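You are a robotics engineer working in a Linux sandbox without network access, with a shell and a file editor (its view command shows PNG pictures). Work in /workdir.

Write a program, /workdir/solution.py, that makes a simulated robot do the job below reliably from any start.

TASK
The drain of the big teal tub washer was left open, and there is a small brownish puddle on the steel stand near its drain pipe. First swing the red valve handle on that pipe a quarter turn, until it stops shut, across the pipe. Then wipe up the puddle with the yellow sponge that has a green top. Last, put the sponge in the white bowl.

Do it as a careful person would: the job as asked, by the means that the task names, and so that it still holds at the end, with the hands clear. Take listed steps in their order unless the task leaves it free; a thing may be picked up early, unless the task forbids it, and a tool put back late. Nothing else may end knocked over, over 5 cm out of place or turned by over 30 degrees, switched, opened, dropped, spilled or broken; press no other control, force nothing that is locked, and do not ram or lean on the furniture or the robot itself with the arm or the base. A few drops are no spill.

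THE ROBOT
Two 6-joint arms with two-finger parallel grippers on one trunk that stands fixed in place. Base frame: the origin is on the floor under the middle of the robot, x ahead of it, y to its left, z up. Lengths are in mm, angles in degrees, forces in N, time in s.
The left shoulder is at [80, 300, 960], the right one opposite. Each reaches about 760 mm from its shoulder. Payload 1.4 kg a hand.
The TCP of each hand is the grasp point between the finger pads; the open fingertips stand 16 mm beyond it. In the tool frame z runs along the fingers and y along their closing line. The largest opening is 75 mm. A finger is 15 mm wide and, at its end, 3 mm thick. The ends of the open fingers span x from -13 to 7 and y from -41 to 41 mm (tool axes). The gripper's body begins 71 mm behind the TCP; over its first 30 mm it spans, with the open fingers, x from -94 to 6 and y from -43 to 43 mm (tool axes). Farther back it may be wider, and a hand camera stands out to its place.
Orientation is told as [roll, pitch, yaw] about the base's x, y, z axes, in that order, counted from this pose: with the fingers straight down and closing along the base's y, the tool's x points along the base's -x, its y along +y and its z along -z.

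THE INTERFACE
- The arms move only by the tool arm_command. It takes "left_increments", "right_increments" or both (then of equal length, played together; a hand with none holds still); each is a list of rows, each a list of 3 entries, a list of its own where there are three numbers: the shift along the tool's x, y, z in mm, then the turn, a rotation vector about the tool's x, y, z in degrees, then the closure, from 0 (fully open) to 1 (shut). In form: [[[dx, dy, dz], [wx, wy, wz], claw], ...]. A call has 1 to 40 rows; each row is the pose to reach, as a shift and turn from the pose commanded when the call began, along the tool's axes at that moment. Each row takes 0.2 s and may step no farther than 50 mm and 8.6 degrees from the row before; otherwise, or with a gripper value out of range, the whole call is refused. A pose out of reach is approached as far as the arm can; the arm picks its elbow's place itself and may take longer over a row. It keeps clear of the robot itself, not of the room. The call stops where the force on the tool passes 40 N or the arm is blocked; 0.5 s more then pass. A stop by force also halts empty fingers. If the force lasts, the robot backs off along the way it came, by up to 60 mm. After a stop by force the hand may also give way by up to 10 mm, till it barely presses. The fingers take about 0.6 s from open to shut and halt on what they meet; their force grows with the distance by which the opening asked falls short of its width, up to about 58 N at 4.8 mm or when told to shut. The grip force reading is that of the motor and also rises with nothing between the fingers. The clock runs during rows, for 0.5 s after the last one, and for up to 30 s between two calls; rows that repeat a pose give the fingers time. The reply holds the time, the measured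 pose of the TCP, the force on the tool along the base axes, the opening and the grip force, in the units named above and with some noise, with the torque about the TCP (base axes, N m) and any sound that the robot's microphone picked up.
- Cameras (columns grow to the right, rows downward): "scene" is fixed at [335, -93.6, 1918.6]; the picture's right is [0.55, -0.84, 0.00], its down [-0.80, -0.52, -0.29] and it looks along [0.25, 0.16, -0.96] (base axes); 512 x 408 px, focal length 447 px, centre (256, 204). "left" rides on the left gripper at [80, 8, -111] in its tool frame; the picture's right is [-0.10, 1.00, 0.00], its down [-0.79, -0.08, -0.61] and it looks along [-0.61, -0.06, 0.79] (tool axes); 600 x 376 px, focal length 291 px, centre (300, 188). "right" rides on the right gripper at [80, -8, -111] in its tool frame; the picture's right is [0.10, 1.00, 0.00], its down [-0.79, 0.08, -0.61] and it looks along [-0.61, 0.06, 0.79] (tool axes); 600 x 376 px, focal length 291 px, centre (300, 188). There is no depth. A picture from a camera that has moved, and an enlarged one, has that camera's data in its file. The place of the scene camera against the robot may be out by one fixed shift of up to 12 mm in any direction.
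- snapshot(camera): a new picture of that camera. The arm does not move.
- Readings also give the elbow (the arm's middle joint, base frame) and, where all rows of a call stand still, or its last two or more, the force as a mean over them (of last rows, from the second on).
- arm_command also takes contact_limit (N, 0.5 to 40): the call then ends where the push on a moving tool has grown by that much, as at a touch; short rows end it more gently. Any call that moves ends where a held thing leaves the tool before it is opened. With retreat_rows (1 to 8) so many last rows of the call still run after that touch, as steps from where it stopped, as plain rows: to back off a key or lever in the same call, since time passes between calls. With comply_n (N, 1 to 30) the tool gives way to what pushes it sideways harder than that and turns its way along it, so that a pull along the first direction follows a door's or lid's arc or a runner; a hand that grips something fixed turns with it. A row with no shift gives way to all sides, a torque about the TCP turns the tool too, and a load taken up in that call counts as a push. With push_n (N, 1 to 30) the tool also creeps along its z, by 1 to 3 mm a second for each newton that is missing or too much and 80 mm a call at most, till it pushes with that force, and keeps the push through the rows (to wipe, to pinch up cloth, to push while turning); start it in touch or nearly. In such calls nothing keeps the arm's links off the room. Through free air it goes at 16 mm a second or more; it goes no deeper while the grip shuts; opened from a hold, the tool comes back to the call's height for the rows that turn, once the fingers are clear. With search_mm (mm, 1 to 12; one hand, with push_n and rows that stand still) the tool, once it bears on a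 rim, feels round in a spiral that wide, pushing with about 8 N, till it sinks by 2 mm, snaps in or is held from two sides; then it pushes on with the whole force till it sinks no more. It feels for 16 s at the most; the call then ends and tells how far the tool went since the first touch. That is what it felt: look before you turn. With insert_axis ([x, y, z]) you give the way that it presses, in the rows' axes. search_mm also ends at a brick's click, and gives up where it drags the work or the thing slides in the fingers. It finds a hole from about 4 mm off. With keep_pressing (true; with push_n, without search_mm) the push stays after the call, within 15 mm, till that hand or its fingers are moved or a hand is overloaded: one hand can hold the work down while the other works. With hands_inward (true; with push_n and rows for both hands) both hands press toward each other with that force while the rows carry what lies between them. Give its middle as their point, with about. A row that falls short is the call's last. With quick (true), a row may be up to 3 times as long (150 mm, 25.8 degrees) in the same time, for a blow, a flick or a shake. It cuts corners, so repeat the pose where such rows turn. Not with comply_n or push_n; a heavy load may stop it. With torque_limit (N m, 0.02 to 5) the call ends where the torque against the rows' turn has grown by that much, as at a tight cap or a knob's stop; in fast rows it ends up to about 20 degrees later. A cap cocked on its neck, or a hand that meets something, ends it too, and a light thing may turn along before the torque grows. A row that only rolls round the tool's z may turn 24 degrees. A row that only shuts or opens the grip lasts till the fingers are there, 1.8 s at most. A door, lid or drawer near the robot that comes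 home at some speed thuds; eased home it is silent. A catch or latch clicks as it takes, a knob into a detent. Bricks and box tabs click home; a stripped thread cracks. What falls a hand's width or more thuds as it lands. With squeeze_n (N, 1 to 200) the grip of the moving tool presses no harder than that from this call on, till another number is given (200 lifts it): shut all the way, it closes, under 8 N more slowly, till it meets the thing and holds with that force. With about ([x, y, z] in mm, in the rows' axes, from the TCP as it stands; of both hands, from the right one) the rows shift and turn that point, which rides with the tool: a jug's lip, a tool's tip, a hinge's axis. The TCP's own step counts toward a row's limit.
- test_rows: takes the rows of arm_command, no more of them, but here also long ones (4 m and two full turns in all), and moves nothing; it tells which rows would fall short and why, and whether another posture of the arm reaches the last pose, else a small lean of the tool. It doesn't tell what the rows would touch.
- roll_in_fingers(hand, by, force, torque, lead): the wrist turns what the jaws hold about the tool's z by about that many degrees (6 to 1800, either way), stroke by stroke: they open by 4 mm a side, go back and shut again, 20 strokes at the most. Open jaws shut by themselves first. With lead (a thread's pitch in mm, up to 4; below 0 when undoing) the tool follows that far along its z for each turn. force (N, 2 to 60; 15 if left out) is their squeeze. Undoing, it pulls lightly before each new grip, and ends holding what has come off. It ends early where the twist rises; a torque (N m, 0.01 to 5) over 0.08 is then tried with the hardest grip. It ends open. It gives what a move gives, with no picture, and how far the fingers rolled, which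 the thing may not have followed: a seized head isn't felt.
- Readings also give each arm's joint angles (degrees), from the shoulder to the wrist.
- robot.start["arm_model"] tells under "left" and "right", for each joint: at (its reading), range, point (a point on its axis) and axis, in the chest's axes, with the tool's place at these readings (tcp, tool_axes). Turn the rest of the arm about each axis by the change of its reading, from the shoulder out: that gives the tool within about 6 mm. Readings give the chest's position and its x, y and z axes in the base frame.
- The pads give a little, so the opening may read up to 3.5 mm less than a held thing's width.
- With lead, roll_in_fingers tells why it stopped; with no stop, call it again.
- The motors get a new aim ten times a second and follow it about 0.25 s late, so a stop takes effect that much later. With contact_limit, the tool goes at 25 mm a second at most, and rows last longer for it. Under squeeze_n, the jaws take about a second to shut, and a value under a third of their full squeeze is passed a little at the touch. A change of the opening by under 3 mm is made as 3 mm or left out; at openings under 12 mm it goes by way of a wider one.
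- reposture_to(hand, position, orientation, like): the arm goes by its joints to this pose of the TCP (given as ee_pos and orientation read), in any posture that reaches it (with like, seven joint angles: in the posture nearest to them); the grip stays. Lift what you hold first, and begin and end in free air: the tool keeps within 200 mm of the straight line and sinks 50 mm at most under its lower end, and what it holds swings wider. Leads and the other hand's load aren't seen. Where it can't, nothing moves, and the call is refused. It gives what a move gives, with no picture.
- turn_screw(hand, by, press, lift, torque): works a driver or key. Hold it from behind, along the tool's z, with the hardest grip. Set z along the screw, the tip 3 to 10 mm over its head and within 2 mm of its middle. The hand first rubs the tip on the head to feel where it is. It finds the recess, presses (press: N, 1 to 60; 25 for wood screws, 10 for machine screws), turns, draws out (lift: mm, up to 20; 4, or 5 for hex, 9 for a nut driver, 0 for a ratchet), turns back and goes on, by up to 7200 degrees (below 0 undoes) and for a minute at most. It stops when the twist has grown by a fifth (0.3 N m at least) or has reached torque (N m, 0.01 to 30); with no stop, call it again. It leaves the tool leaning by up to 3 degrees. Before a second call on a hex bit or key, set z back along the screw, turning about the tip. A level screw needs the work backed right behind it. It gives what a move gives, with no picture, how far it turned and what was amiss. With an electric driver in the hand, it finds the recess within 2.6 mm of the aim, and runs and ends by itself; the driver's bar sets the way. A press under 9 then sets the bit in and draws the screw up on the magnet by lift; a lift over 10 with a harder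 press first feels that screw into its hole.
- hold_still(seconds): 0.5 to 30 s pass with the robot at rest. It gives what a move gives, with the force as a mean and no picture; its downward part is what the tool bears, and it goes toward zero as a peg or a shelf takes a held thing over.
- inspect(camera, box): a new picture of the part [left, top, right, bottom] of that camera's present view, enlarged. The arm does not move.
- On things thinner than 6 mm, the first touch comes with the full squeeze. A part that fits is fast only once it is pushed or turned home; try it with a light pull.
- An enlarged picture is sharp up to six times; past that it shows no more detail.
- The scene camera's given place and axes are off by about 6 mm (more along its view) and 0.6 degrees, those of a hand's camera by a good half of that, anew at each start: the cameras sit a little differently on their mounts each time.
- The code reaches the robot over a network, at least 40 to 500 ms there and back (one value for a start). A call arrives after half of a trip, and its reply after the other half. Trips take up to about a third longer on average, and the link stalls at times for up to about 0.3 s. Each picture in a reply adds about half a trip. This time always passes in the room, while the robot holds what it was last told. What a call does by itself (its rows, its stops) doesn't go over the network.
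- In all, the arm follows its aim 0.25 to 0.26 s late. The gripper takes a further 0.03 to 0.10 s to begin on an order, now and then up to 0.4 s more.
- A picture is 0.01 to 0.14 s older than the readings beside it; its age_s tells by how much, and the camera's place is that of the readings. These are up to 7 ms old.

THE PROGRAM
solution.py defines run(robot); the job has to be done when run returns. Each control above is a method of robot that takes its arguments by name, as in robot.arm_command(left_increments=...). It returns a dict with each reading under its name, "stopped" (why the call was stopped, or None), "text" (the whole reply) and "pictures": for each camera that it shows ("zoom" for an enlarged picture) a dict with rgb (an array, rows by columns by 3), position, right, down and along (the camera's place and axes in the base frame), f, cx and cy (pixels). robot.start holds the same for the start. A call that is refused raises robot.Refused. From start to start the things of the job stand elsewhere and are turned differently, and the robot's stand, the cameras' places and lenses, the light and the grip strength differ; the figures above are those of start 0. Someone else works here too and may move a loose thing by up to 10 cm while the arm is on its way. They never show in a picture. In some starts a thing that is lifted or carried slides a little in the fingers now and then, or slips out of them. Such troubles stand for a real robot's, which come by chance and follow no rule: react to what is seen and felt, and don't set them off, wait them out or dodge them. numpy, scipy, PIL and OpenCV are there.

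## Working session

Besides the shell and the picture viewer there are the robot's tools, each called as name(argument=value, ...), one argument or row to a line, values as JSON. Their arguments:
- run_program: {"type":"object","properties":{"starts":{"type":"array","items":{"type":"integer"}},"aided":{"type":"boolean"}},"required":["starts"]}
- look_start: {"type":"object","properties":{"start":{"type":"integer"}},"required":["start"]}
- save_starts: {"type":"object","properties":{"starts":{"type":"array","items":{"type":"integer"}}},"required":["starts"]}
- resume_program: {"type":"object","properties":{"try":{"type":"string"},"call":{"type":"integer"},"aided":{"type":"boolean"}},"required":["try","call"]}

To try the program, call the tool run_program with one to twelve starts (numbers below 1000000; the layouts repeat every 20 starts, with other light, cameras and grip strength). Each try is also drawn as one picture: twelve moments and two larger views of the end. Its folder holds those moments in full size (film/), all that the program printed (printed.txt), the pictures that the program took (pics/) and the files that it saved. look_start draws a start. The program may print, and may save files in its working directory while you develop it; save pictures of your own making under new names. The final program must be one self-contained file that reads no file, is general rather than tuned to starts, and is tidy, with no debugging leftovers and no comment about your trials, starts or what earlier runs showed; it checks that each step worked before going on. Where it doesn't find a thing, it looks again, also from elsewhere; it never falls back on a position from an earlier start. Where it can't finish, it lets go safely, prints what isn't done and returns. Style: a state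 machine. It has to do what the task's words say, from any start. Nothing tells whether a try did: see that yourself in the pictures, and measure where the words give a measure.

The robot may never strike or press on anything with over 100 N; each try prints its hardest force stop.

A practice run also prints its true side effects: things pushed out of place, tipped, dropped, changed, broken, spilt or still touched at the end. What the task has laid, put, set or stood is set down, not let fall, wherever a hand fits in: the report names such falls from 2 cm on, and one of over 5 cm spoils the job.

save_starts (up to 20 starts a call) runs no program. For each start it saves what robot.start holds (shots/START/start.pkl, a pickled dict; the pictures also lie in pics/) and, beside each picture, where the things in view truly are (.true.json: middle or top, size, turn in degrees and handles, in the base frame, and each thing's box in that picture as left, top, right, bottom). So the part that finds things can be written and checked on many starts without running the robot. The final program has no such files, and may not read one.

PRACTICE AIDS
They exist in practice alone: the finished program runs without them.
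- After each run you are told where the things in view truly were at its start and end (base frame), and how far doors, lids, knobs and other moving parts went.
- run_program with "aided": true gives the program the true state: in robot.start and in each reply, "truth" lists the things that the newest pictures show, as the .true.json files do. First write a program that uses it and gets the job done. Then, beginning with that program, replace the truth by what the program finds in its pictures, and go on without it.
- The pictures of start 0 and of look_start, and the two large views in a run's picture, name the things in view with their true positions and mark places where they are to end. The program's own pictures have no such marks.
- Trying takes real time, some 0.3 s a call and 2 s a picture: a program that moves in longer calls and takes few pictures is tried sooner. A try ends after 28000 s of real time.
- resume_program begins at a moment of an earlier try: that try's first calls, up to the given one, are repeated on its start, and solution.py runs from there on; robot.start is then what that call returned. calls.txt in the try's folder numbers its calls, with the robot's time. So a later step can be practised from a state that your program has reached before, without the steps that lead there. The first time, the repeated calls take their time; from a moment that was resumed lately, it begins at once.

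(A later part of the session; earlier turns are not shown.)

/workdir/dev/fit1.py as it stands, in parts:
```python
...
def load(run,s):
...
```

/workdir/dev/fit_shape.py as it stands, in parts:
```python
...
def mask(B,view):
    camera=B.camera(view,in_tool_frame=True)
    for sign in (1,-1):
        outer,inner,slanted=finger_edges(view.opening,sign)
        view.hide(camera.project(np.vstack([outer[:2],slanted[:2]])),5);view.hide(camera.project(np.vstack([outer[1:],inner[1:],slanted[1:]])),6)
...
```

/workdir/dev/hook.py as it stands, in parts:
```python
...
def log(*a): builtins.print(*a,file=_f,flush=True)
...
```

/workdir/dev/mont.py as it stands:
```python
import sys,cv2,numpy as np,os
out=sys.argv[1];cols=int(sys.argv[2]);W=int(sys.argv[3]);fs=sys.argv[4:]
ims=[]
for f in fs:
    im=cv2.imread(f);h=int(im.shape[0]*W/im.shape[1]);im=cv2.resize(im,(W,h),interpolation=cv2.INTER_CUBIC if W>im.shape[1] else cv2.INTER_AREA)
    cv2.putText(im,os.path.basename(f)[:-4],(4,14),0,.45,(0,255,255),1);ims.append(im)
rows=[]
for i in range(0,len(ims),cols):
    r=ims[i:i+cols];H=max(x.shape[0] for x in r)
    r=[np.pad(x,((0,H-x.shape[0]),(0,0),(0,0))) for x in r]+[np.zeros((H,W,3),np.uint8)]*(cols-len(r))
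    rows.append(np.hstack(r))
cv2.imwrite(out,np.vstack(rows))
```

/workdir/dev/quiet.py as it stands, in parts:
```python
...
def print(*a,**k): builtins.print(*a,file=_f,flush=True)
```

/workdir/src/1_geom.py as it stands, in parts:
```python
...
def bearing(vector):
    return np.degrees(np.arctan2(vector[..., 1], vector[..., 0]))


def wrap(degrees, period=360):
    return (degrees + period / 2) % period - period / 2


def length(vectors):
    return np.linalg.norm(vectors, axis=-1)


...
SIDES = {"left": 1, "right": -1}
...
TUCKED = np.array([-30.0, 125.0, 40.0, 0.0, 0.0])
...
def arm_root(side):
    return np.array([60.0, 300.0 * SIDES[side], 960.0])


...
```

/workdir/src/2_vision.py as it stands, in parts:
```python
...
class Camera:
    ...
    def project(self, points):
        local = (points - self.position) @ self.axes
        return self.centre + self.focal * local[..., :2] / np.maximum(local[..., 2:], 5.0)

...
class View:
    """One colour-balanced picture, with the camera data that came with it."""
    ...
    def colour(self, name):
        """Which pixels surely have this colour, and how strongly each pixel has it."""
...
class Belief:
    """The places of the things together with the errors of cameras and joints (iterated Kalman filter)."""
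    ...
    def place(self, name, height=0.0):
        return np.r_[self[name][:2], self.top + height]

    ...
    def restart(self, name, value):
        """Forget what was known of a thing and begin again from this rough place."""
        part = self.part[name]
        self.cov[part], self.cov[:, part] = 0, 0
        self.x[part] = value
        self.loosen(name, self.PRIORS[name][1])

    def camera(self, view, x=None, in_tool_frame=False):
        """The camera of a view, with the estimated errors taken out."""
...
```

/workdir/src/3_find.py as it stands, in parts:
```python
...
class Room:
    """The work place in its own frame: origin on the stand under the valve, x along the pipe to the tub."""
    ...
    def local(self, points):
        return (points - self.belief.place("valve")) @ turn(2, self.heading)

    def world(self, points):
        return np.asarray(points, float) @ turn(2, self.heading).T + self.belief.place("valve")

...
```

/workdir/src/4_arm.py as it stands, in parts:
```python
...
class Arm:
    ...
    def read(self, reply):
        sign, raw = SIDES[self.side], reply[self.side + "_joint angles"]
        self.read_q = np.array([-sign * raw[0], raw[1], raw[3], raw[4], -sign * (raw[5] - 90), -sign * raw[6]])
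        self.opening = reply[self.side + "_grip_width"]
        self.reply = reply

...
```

View /workdir/start0/pics/000_scene.png

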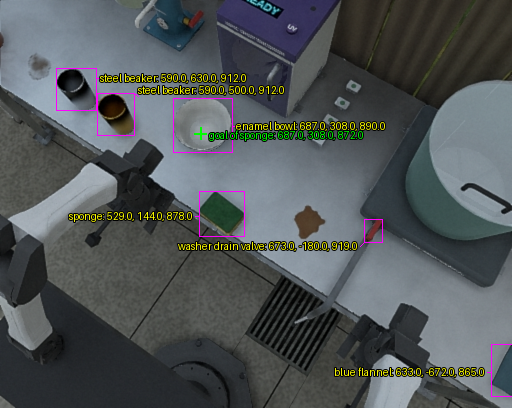

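```bash
cd /workdir && cat > dev/lay.py <<'EOF'
import pickle,sys,json,glob,time
for f in sorted(glob.glob('src/[1-5]*.py')):exec(open(f).read())
np.set_printoptions(suppress=True,linewidth=200,precision=0)
def truth(s):
    T={}
    for cam in('left','right','scene'):
        for x in json.load(open(f'shots/{s}/pics/000_{cam}.true.json'))['things']:T[x['name']]=x
    return T
class FakeArm:
    def __init__(s,side):s.side=side;s.opening=75.;s.load=None;s.goal=np.r_[45*SIDES[side],TUCKED]
def layout(s):
    T=truth(s);v=T['washer drain valve'];B=Belief()
    h=bearing(np.array(v['handles'][0])-v['pivot']);h=round(h/5)*5
    if s==1:h=-45
    if s in(6,12):h=45
    B.restart('valve',[*v['pivot'][:2],h]);room=Room(B,h)
    c=np.array(T['sponge']['corners']);e=[c[1]-c[0],c[2]-c[1]]
    B.restart('sponge',[*T['sponge']['centre'][:2],wrap(bearing(max(e,key=length)),180)]);room.sponge_lies=True
    B.restart('puddle',room.world([-28,137,0])[:2])
    b=np.array(T['enamel bowl']['centre'][:2])
    if 'bowl' in B.part:B.restart('bowl',b);room.bowl_stands=True
    else:room.bowl=np.r_[b,918]
    side='right' if s==1 else 'left'
    return B,room,FakeArm(side),b
if __name__=='__main__':
  for s in range(20):
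    B,room,arm,b=layout(s);root=arm_root(arm.side)
    sp=B.place('sponge');d=sp-root
    print(s,arm.side,'valve',B['valve'],'sp',B['sponge'],'loc',room.local(sp)[:2],'r %.0f off %.0f'%(length(d[:2]),wrap(B['sponge'][2]-bearing(d),180)),'bowl',b,room.local(np.r_[b,862])[:2],'r %.0f'%length(b-root[:2]),'pud r %.0f'%length((B.place('puddle')-root)[:2]), 'other arm r %.0f'%length((sp-root*[1,-1,1])[:2]))
EOF
python dev/lay.py; cat runs/010_start10/log.txt | cut -c1-170 | sed -n 60,140p
```

```text
0 left valve [ 660. -180.    0.] sp [529. 144.  85.] loc [-131.  324.] r 494 off -77 bowl [687. 308.] [ 27. 488.] r 627 pud r 667 other arm r 646
1 right valve [ 445. -559.  -45.] sp [ 583. -314.   78.] loc [-76. 271.] r 523 off 80 bowl [ 797. -261.] [ 38. 460.] r 738 pud r 483 other arm r 807
2 left valve [660. -80.   0.] sp [617. 246.  -6.] loc [-43. 326.] r 560 off -0 bowl [672. 446.] [ 12. 526.] r 629 pud r 621 other arm r 780
3 left valve [ 710. -180.    0.] sp [628.  84. -75.] loc [-82. 264.] r 608 off -54 bowl [810. 204.] [100. 384.] r 756 pud r 710 other arm r 686
4 left valve [710. -80.   0.] sp [584. 156.  79.] loc [-126.  236.] r 543 off -85 bowl [790. 362.] [ 80. 442.] r 733 pud r 668 other arm r 695
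5 left valve [ 710. -130.    0.] sp [788. 101. -11.] loc [ 78. 231.] r 755 off 4 bowl [635. 188.] [-75. 318.] r 586 pud r 688 other arm r 831
6 left valve [559. 375.  45.] sp [368. 545.  34.] loc [-15. 255.] r 394 off -4 bowl [168. 730.] [-25. 528.] r 443 pud r 411 other arm r 899
7 left valve [ 610. -180.    0.] sp [643.  79.  73.] loc [ 33. 259.] r 623 off -86 bowl [645. 278.] [ 35. 458.] r 585 pud r 625 other arm r 695
8 left valve [ 660. -130.    0.] sp [601. 148. -78.] loc [-59. 278.] r 562 off -63 bowl [641. 391.] [-19. 521.] r 588 pud r 643 other arm r 702
9 left valve [ 610. -130.    0.] sp [680. 110.  84.] loc [ 70. 240.] r 648 off -79 bowl [628. 364.] [ 18. 494.] r 572 pud r 599 other arm r 743
10 left valve [ 610. -130.    0.] sp [648. 167.  -7.] loc [ 38. 297.] r 603 off 6 bowl [655. 406.] [ 45. 536.] r 604 pud r 599 other arm r 751
11 left valve [ 660. -130.    0.] sp [711. 119. -70.] loc [ 51. 249.] r 676 off -54 bowl [646. 357.] [-14. 487.] r 589 pud r 643 other arm r 774
12 left valve [523. 339.  45.] sp [330. 522. -78.] loc [ -7. 266.] r 350 off 62 bowl [203. 641.] [-13. 440.] r 370 pud r 365 other arm r 865
13 left valve [ 660. -180.    0.] sp [539. 128.  59.] loc [-121.  308.] r 509 off 78 bowl [723. 270.] [ 63. 450.] r 664 pud r 667 other arm r 642
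14 left valve [ 660. -230.    0.] sp [625.  97.  60.] loc [-35. 327.] r 600 off 80 bowl [660. 270.] [  0. 500.] r 601 pud r 694 other arm r 691
15 left valve [660. -80.   0.] sp [564. 238. -63.] loc [-96. 318.] r 508 off -56 bowl [730. 355.] [ 70. 435.] r 672 pud r 621 other arm r 737
16 left valve [ 610. -130.    0.] sp [527. 245. -24.] loc [-83. 375.] r 470 off -18 bowl [646. 396.] [ 36. 526.] r 594 pud r 599 other arm r 718
17 left valve [ 710. -180.    0.] sp [730. 104.  -4.] loc [ 20. 284.] r 698 off 12 bowl [622. 243.] [-88. 423.] r 565 pud r 710 other arm r 782
18 left valve [ 610. -130.    0.] sp [698. 227.  -7.] loc [ 88. 357.] r 642 off -1 bowl [516. 334.] [-94. 464.] r 457 pud r 599 other arm r 828
19 left valve [ 610. -280.    0.] sp [576.  66.  31.] loc [-34. 346.] r 567 off 55 bowl [697. 221.] [ 87. 501.] r 642 pud r 685 other arm r 633
   r t71 [ 616.  -146.8  923.8] h-36 t37 miss [ 1.3  0.6 -0.3] F [10.  4.  2.] w17.0/27 v 8.4 pos -80
   r t72 [ 615.6 -147.1  924.4] h-34 t37 miss [2.  0.5 0.3] F [9. 4. 0.] w17.0/28 v 7.9 pos -81
   r t73 [ 615.7 -147.1  924.1] h-31 t37 miss [ 3.1  0.4 -0.1] F [ 2.  2. -1.] w17.0/29 v 7.4 pos -81
   r t74 [ 615.1 -147.5  924.3] h-29 t37 miss [3.4 0.1 0.1] F [ 8.  4. -0.] w17.4/29 v 6.8 pos -82
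   r t75 [ 614.5 -147.2  924.3] h-26 t38 miss [3.8 0.4 0.1] F [14.  5.  2.] w17.4/30 v 5.8 pos -83
   r t76 [ 614.1 -146.6  925. ] h-23 t38 miss [4.4 0.9 0.7] F [13.  5.  0.] w17.8/31 v 5.1 pos -84
   r t77 [ 613.9 -146.5  925.4] h-20 t38 miss [5.2 0.9 1.2] F [13.  6. -1.] w17.8/32 v 4.4 pos -84
   r t78 [ 613.6 -147.2  924.6] h-18 t38 miss [5.8 0.1 0.3] F [ 8.  3. -1.] w17.8/32 v 3.6 pos -85
   r t78 [ 613.  -146.3  925. ] h-15 t38 miss [6.3 0.9 0.7] F [9. 5. 0.] w18.1/32 v 2.9 pos -86
   r t79 [ 612.7 -146.6  925.7] h-13 t39 miss [6.9 0.4 1.3] F [10.  4. -1.] w18.1/33 v 2.0 pos -87
   r t80 [ 612.2 -147.2  925.5] h-10 t39 miss [ 7.3 -0.3  1. ] F [10.  4. -0.] w18.1/34 v 1.2 pos -88
   r t81 [ 611.2 -146.4  925.4] h-8 t39 miss [7.3 0.2 0.9] F [ 9.  4. -0.] w18.1/34 v 0.4 pos -90
   r t82 [ 611.2 -146.6  926.1] h-6 t39 miss [ 8.3 -0.3  1.6] F [10.  3. -0.] w18.5/35 v -0.0 pos -89
   r t83 [ 611.4 -147.   926.3] h-4 t39 miss [ 9.4 -0.9  1.7] F [10.  5.  0.] w18.5/36 v -0.0 pos -89
   r t84 [ 611.4 -146.8  926. ] h-2 t40 miss [10.3 -1.1  1.5] F [7. 3. 0.] w18.9/38 v -0.0 pos -89
   r t85 [ 610.8 -146.7  926.9] h1 t40 miss [10.7 -1.3  2.3] F [10.  4. -3.] w19.2/39 v -0.0 pos -90
   r t86 [ 610.8 -146.2  927.8] h3 t40 miss [11.5 -1.2  3.2] F [16.  4. -3.] w19.2/40 v -0.0 pos -90
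   r t87 [ 610.4 -144.4  925.3] h2 t40 miss [-0.4  1.9 -2.5] F [-9. -3. -1.] w18.9/37 v -0.0 pos -91
   !! right None ["right hand out of reach, approached as far as the arm can: row 1 (row 1: the arm can't take that pose from this posture; short by 0.0 mm and 3.0 degree
   r t89 [ 609.6 -145.6  925.5] h2 t40 miss [0. 0. 0.] F [-1. -0. -1.] w36.3/0 v -0.0 pos -93
   r t91 [ 591.  -145.7  956.1] h2 t40 miss [0.7 0.5 1.6] F [ 7.  1. -0.] w36.3/0 v -0.0 pos -126
   r t93 [ 581.2 -147.2  994.1] h2 t40 miss [ 0.5 -0.7  3.1] F [-2. -2. -3.] w36.3/0 v -0.0 pos -135
   r t94 [ 581.9 -147.7  994.5] h2 t40 miss [ 1.2 -1.2  3.5] F [ 3. -1. -0.] w75.1/0 v -0.0 pos -134
   r t99 [ 553.8 -139.1 1013.7] h18 t35 miss [ 1.3  0.3 -0. ] F [ 0. -0.  2.] w75.1/0 v -0.0 pos -160
   pic 12 shut_valve_right
   obs 12 red True [0.1 0.3] [ 612.3 -119.9  269.9] top 861.7
== FIND_SPONGE t 98.7
   r t102 [ 306.  -424.4 1030.3] h-27 t46 miss [-0.2  1.   4.4] F [3. 0. 4.] w75.1/0 sp [648. 167. 878.] -7 top 894.0
   l t106 [ 546.   237.1 1048.8] h-32 t35 miss [-0.8 -1.   0.1] F [0. 1. 1.] w75.1/0 sp [648. 167. 878.] -7 top 894.0
   pic 13 find_sponge_left
   l t108 [574.2 169.8 982.6] h3 t35 miss [-0.1 -0.5 -0.6] F [-0.  0.  1.] w75.1/0 sp [648. 167. 878.] -7 top 894.0
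   pic 14 find_sponge_left
   obs 13 green True [0.2 3.5] [650.4 172.  172.8] top 860.7
   obs 13 red True [0.1 2.5] [ 612.8 -120.3  270. ] top 861.6
   obs 13 brown True [0.7 0.9] [582.   16.3] top 861.9
   obs 14 green True [ 0.3 21.8] [657.1 161.2 172.4] top 863.8
   obs 14 red False None [ 617.6 -132.1  270.2] top 863.8
   obs 14 brown True [0.3 0.4] [588.8   3. ] top 863.5
== GRASP_SPONGE t 107.7
   plan_grasp 0.0s (np.float64(42.0), np.float64(0.0))
   l t110 [657.9 161.2 934. ] h-7 t42 miss [0.3 0.9 2.5] F [-1.  0.  1.] w75.1/0 sp [648. 167. 878.] -7 top 894.0
   pic 15 grasp_sponge_left
   obs 15 green True [0.4 3.8] [659.5 159.5 172.3] top 860.5
   plan_grasp 0.0s (np.float64(42.0), np.float64(0.0))
   l t112 [659.3 159.5 912.5] h-8 t42 miss [-0.2 -0.  -1. ] F [ 4. -0.  2.] w75.1/0 sp [648. 167. 878.] -7 top 894.0
   l t113 [659.3 159.7 883. ] h-8 t42 miss [-0.2  0.2 -0.5] F [-9.  2.  0.] w75.1/0 sp [648. 167. 878.] -7 top 894.0
   pic 16 grasp_sponge_left
   l t119 [664.1 159.1 887.7] h-8 t43 miss [ 4.6 -0.4  4.2] F [-6.  2.  2.] w20.4/22 sp [653. 166. 881.] -11 top 899.0
   l t120 [659.4 159.7 911.6] h-8 t42 miss [-0.1  0.1 -1.9] F [-5. -0. -2.] w20.0/22 sp [648. 167. 902.] -8 top 922.0
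   pic 17 grasp_sponge_left
== WIPE t 120.2
   plan_stroke 0.0s 
   l t124 [563.2  15.3 901.3] h-30 t42 miss [-0.7 -1.3 -0.2] F [ 7. -4.  1.] w20.0/21 sp [555.  23. 890.] -33 top 911.0
   l t125 [566.   13.5 890.1] h-30 t43 miss [ 2.  -3.1  6.6] F [-7.  4.  2.] w20.0/21 sp [558.  21. 882.] -33 top 902.0
   l t126 [565.   14.5 885.9] h-30 t43 miss [ 1.  -2.1  2.4] F [ 2. -2.  7.] w20.4/22 sp [558.  21. 880.] -33 top 899.0
   l t129 [609.5 -13.3 885.6] h-30 t41 miss [-6.8 -0.5  2.1] F [-10.   5.   4.] w20.4/23 sp [601.  -3. 880.] -33 top 899.0
   l t133 [570.2  11.  887.8] h-30 t44 miss [ 6.2 -5.6  4.3] F [ 8. -4.  3.] w20.0/22 sp [564.  17. 881.] -33 top 900.0
   l t134 [569.4  11.1 891.9] h-30 t44 miss [ 5.4 -5.5  8.4] F [ 9. -4.  0.] w20.0/21 sp [563.  18. 883.] -33 top 903.0
   l t135 [562.8  15.1 899.7] h-30 t41 miss [-1.2 -1.5 -1.8] F [-0.  0. -2.] w20.0/20 sp [555.  22. 889.] -33 top 910.0
   pic 18 wipe_scene
   plan_stroke 0.0s 
   l t137 [551.3  -4.8 901.6] h-32 t42 miss [-1.1 -0.6  0.1] F [-0.  0. -1.] w19.2/23 sp [544.   3. 891.] -31 top 912.0
   l t138 [554.4  -7.6 891.9] h-32 t43 miss [ 2.1 -3.4  8.4] F [0. 1. 3.] w19.2/23 sp [548.   0. 882.] -32 top 903.0
   l t139 [553.5  -6.6 888.3] h-32 t43 miss [ 1.1 -2.4  4.8] F [ 2. -2.  6.] w19.2/23 sp [547.   0. 881.] -32 top 900.0
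   l t142 [597.9 -35.1 885.9] h-32 t41 miss [-5.5  0.5  2.4] F [-11.   6.   6.] w19.2/24 sp [591. -26. 880.] -35 top 899.0
   l t146 [559.1 -10.  888.8] h-32 t44 miss [ 6.7 -5.9  5.3] F [11. -5.  3.] w19.2/24 sp [554.  -4. 881.] -31 top 901.0
   l t147 [558.7  -9.9 892.2] h-32 t44 miss [ 6.3 -5.7  8.7] F [ 6. -4.  0.] w19.2/22 sp [552.  -3. 883.] -32 top 903.0
   l t148 [551.4  -5.4 899.6] h-32 t42 miss [-0.9 -1.2 -1.9] F [ 0.  1. -2.] w18.9/22 sp [544.   2. 888.] -31 top 909.0
   pic 19 wipe_scene
   plan_stroke 0.0s 
   l t150 [576.9  37.4 903.2] h-27 t42 miss [1.2 0.2 1.7] F [-0. -1. -1.] w18.9/22 sp [568.  43. 892.] -31 top 914.0
   l t151 [579.5  35.8 892.1] h-27 t43 miss [ 3.9 -1.5  8.6] F [ 0. -1.  3.] w19.2/22 sp [571.  42. 882.] -31 top 903.0
   l t152 [579.   36.4 886.7] h-27 t43 miss [ 3.4 -0.9  3.2] F [-6.  2.  4.] w19.2/24 sp [571.  42. 881.] -31 top 900.0
   l t156 [624.4  12.1 886. ] h-27 t41 miss [-4.7  2.   2.5] F [-5.  3.  7.] w19.2/24 sp [615.  19. 880.] -31 top 899.0
   l t159 [583.9  34.7 889.2] h-27 t44 miss [ 8.2 -2.6  5.7] F [ 8. -3.  3.] w19.2/23 sp [576.  39. 881.] -30 top 901.0
   l t160 [583.1  34.2 891.9] h-28 t44 miss [ 7.4 -3.1  8.4] F [ 0.  0. -0.] w19.2/23 sp [575.  40. 883.] -31 top 903.0
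   l t161 [575.5  38.3 899.7] h-28 t42 miss [-0.2  1.  -1.8] F [ 0. -0. -3.] w18.9/23 sp [566.  44. 889.] -31 top 910.0
   pic 20 wipe_scene
== PUT_IN_BOWL t 161.3
   plan_release 0.7s 
   l t169 [643.1 408.8 949.1] h10 t35 miss [-2.1  2.3 -6.2] F [4. 1. 1.] w4.4/23 sp [622. 400. 924.] 16 top 966.0
```

```bash
cd /workdir && cp -r src src_old1 && cat > dev/t_col.py <<'EOF'
import sys;sys.argv=sys.argv[:1]
exec(open('dev/lay.py').read().split("if __name__")[0])
np.set_printoptions(precision=2)
for s in range(20):
    d=pickle.load(open(f'shots/{s}/start.pkl','rb'));v=View(d['pictures']['scene'],'scene');B,room,arm,b=layout(s)
    r,g,bl=cv2.split(v.rgb);warm,pale=np.log((r+4)/(g+4)),np.log((g+4)/(bl+4))
    def around(p,h,mask):
        u=v.camera.project(p).astype(int);w=np.s_[max(0,u[1]-h):u[1]+h,max(0,u[0]-h):u[0]+h];m=mask[w]
        return (m.sum(),np.percentile(warm[w][m],[10,50,90]),np.percentile((warm/pale)[w][m],[5,50,95])) if m.sum()>3 else None
    print(s,'pud',around(B.place('puddle'),25,v.colour('brown')[0]),'yel',around(B.place('sponge',15),30,v.colour('yellow')[0]))
EOF
python dev/t_col.py 2>&1 | sed 's/array//g;s/np.int64//g'; python dev/mont.py /tmp/m.jpg 3 500 runs/010_start10/d05* runs/010_start10/d18* runs/010_start10/d19* runs/010_start10/d17* runs/010_start10/d22* runs/010_start10/d24*
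```

```text
/workdir/dev/t_col.py:9: RuntimeWarning: divide by zero encountered in divide
  return (m.sum(),np.percentile(warm[w][m],[10,50,90]),np.percentile((warm/pale)[w][m],[5,50,95])) if m.sum()>3 else None
0 pud ((537), ([0.24, 0.32, 0.35]), ([0.81, 0.93, 1.1 ])) yel ((38), ([-0.1 , -0.05,  0.04]), ([-0.24, -0.11,  0.13]))
1 pud ((383), ([0.15, 0.26, 0.29]), ([0.72, 0.78, 0.85])) yel None
2 pud ((607), ([0.24, 0.33, 0.36]), ([0.79, 0.89, 1.07])) yel None
3 pud ((481), ([0.24, 0.31, 0.34]), ([0.86, 0.97, 1.18])) yel ((27), ([-0.07,  0.02,  0.08]), ([-0.2 ,  0.04,  0.22]))
4 pud ((545), ([0.23, 0.35, 0.37]), ([0.8 , 0.9 , 1.04])) yel None
5 pud ((1038), ([0.24, 0.33, 0.35]), ([0.78, 0.88, 1.01])) yel None
6 pud ((321), ([0.23, 0.28, 0.3 ]), ([0.98, 1.14, 1.34])) yel ((47), ([-0.09,  0.07,  0.1 ]), ([-0.22,  0.14,  0.23]))
7 pud ((908), ([0.25, 0.33, 0.35]), ([0.84, 0.95, 1.09])) yel ((174), ([-0.05,  0.09,  0.11]), ([-0.19,  0.17,  0.23]))
8 pud ((840), ([0.24, 0.33, 0.36]), ([0.8 , 0.91, 1.03])) yel None
9 pud ((686), ([0.23, 0.32, 0.34]), ([0.85, 0.96, 1.05])) yel ((106), ([-0.05,  0.09,  0.11]), ([-0.13,  0.18,  0.24]))
10 pud ((401), ([0.25, 0.34, 0.36]), ([0.84, 0.95, 1.21])) yel None
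11 pud ((810), ([0.24, 0.33, 0.35]), ([0.8 , 0.89, 1.02])) yel None
12 pud ((441), ([0.26, 0.3 , 0.32]), ([0.97, 1.17, 1.44])) yel ((8), ([-0.11, -0.1 , -0.06]), ([-0.28, -0.21, -0.09]))
13 pud ((659), ([0.25, 0.31, 0.33]), ([0.89, 1.02, 1.21])) yel ((109), ([-0.02,  0.09,  0.13]), ([-0.18,  0.18,  0.27]))
14 pud ((821), ([0.26, 0.33, 0.35]), ([0.85, 0.96, 1.14])) yel ((128), ([-0.08,  0.04,  0.12]), ([-0.18,  0.1 ,  0.28]))
15 pud ((560), ([0.24, 0.32, 0.34]), ([0.83, 0.91, 1.  ])) yel ((6), ([-0.11, -0.09, -0.08]), ([-0.25, -0.22, -0.18]))
16 pud ((434), ([0.25, 0.34, 0.36]), ([0.81, 0.9 , 1.13])) yel None
17 pud ((809), ([0.24, 0.33, 0.35]), ([0.81, 0.91, 1.03])) yel None
18 pud ((791), ([0.24, 0.32, 0.34]), ([0.81, 0.88, 0.95])) yel ((144), ([-0.03,  0.12,  0.15]), ([-0.1 ,  0.21,  0.26]))
19 pud ((671), ([0.24, 0.32, 0.34]), ([0.84, 0.93, 1.06])) yel ((53), ([-0.07,  0.06,  0.1 ]), ([-0.17,  0.14,  0.25]))
```

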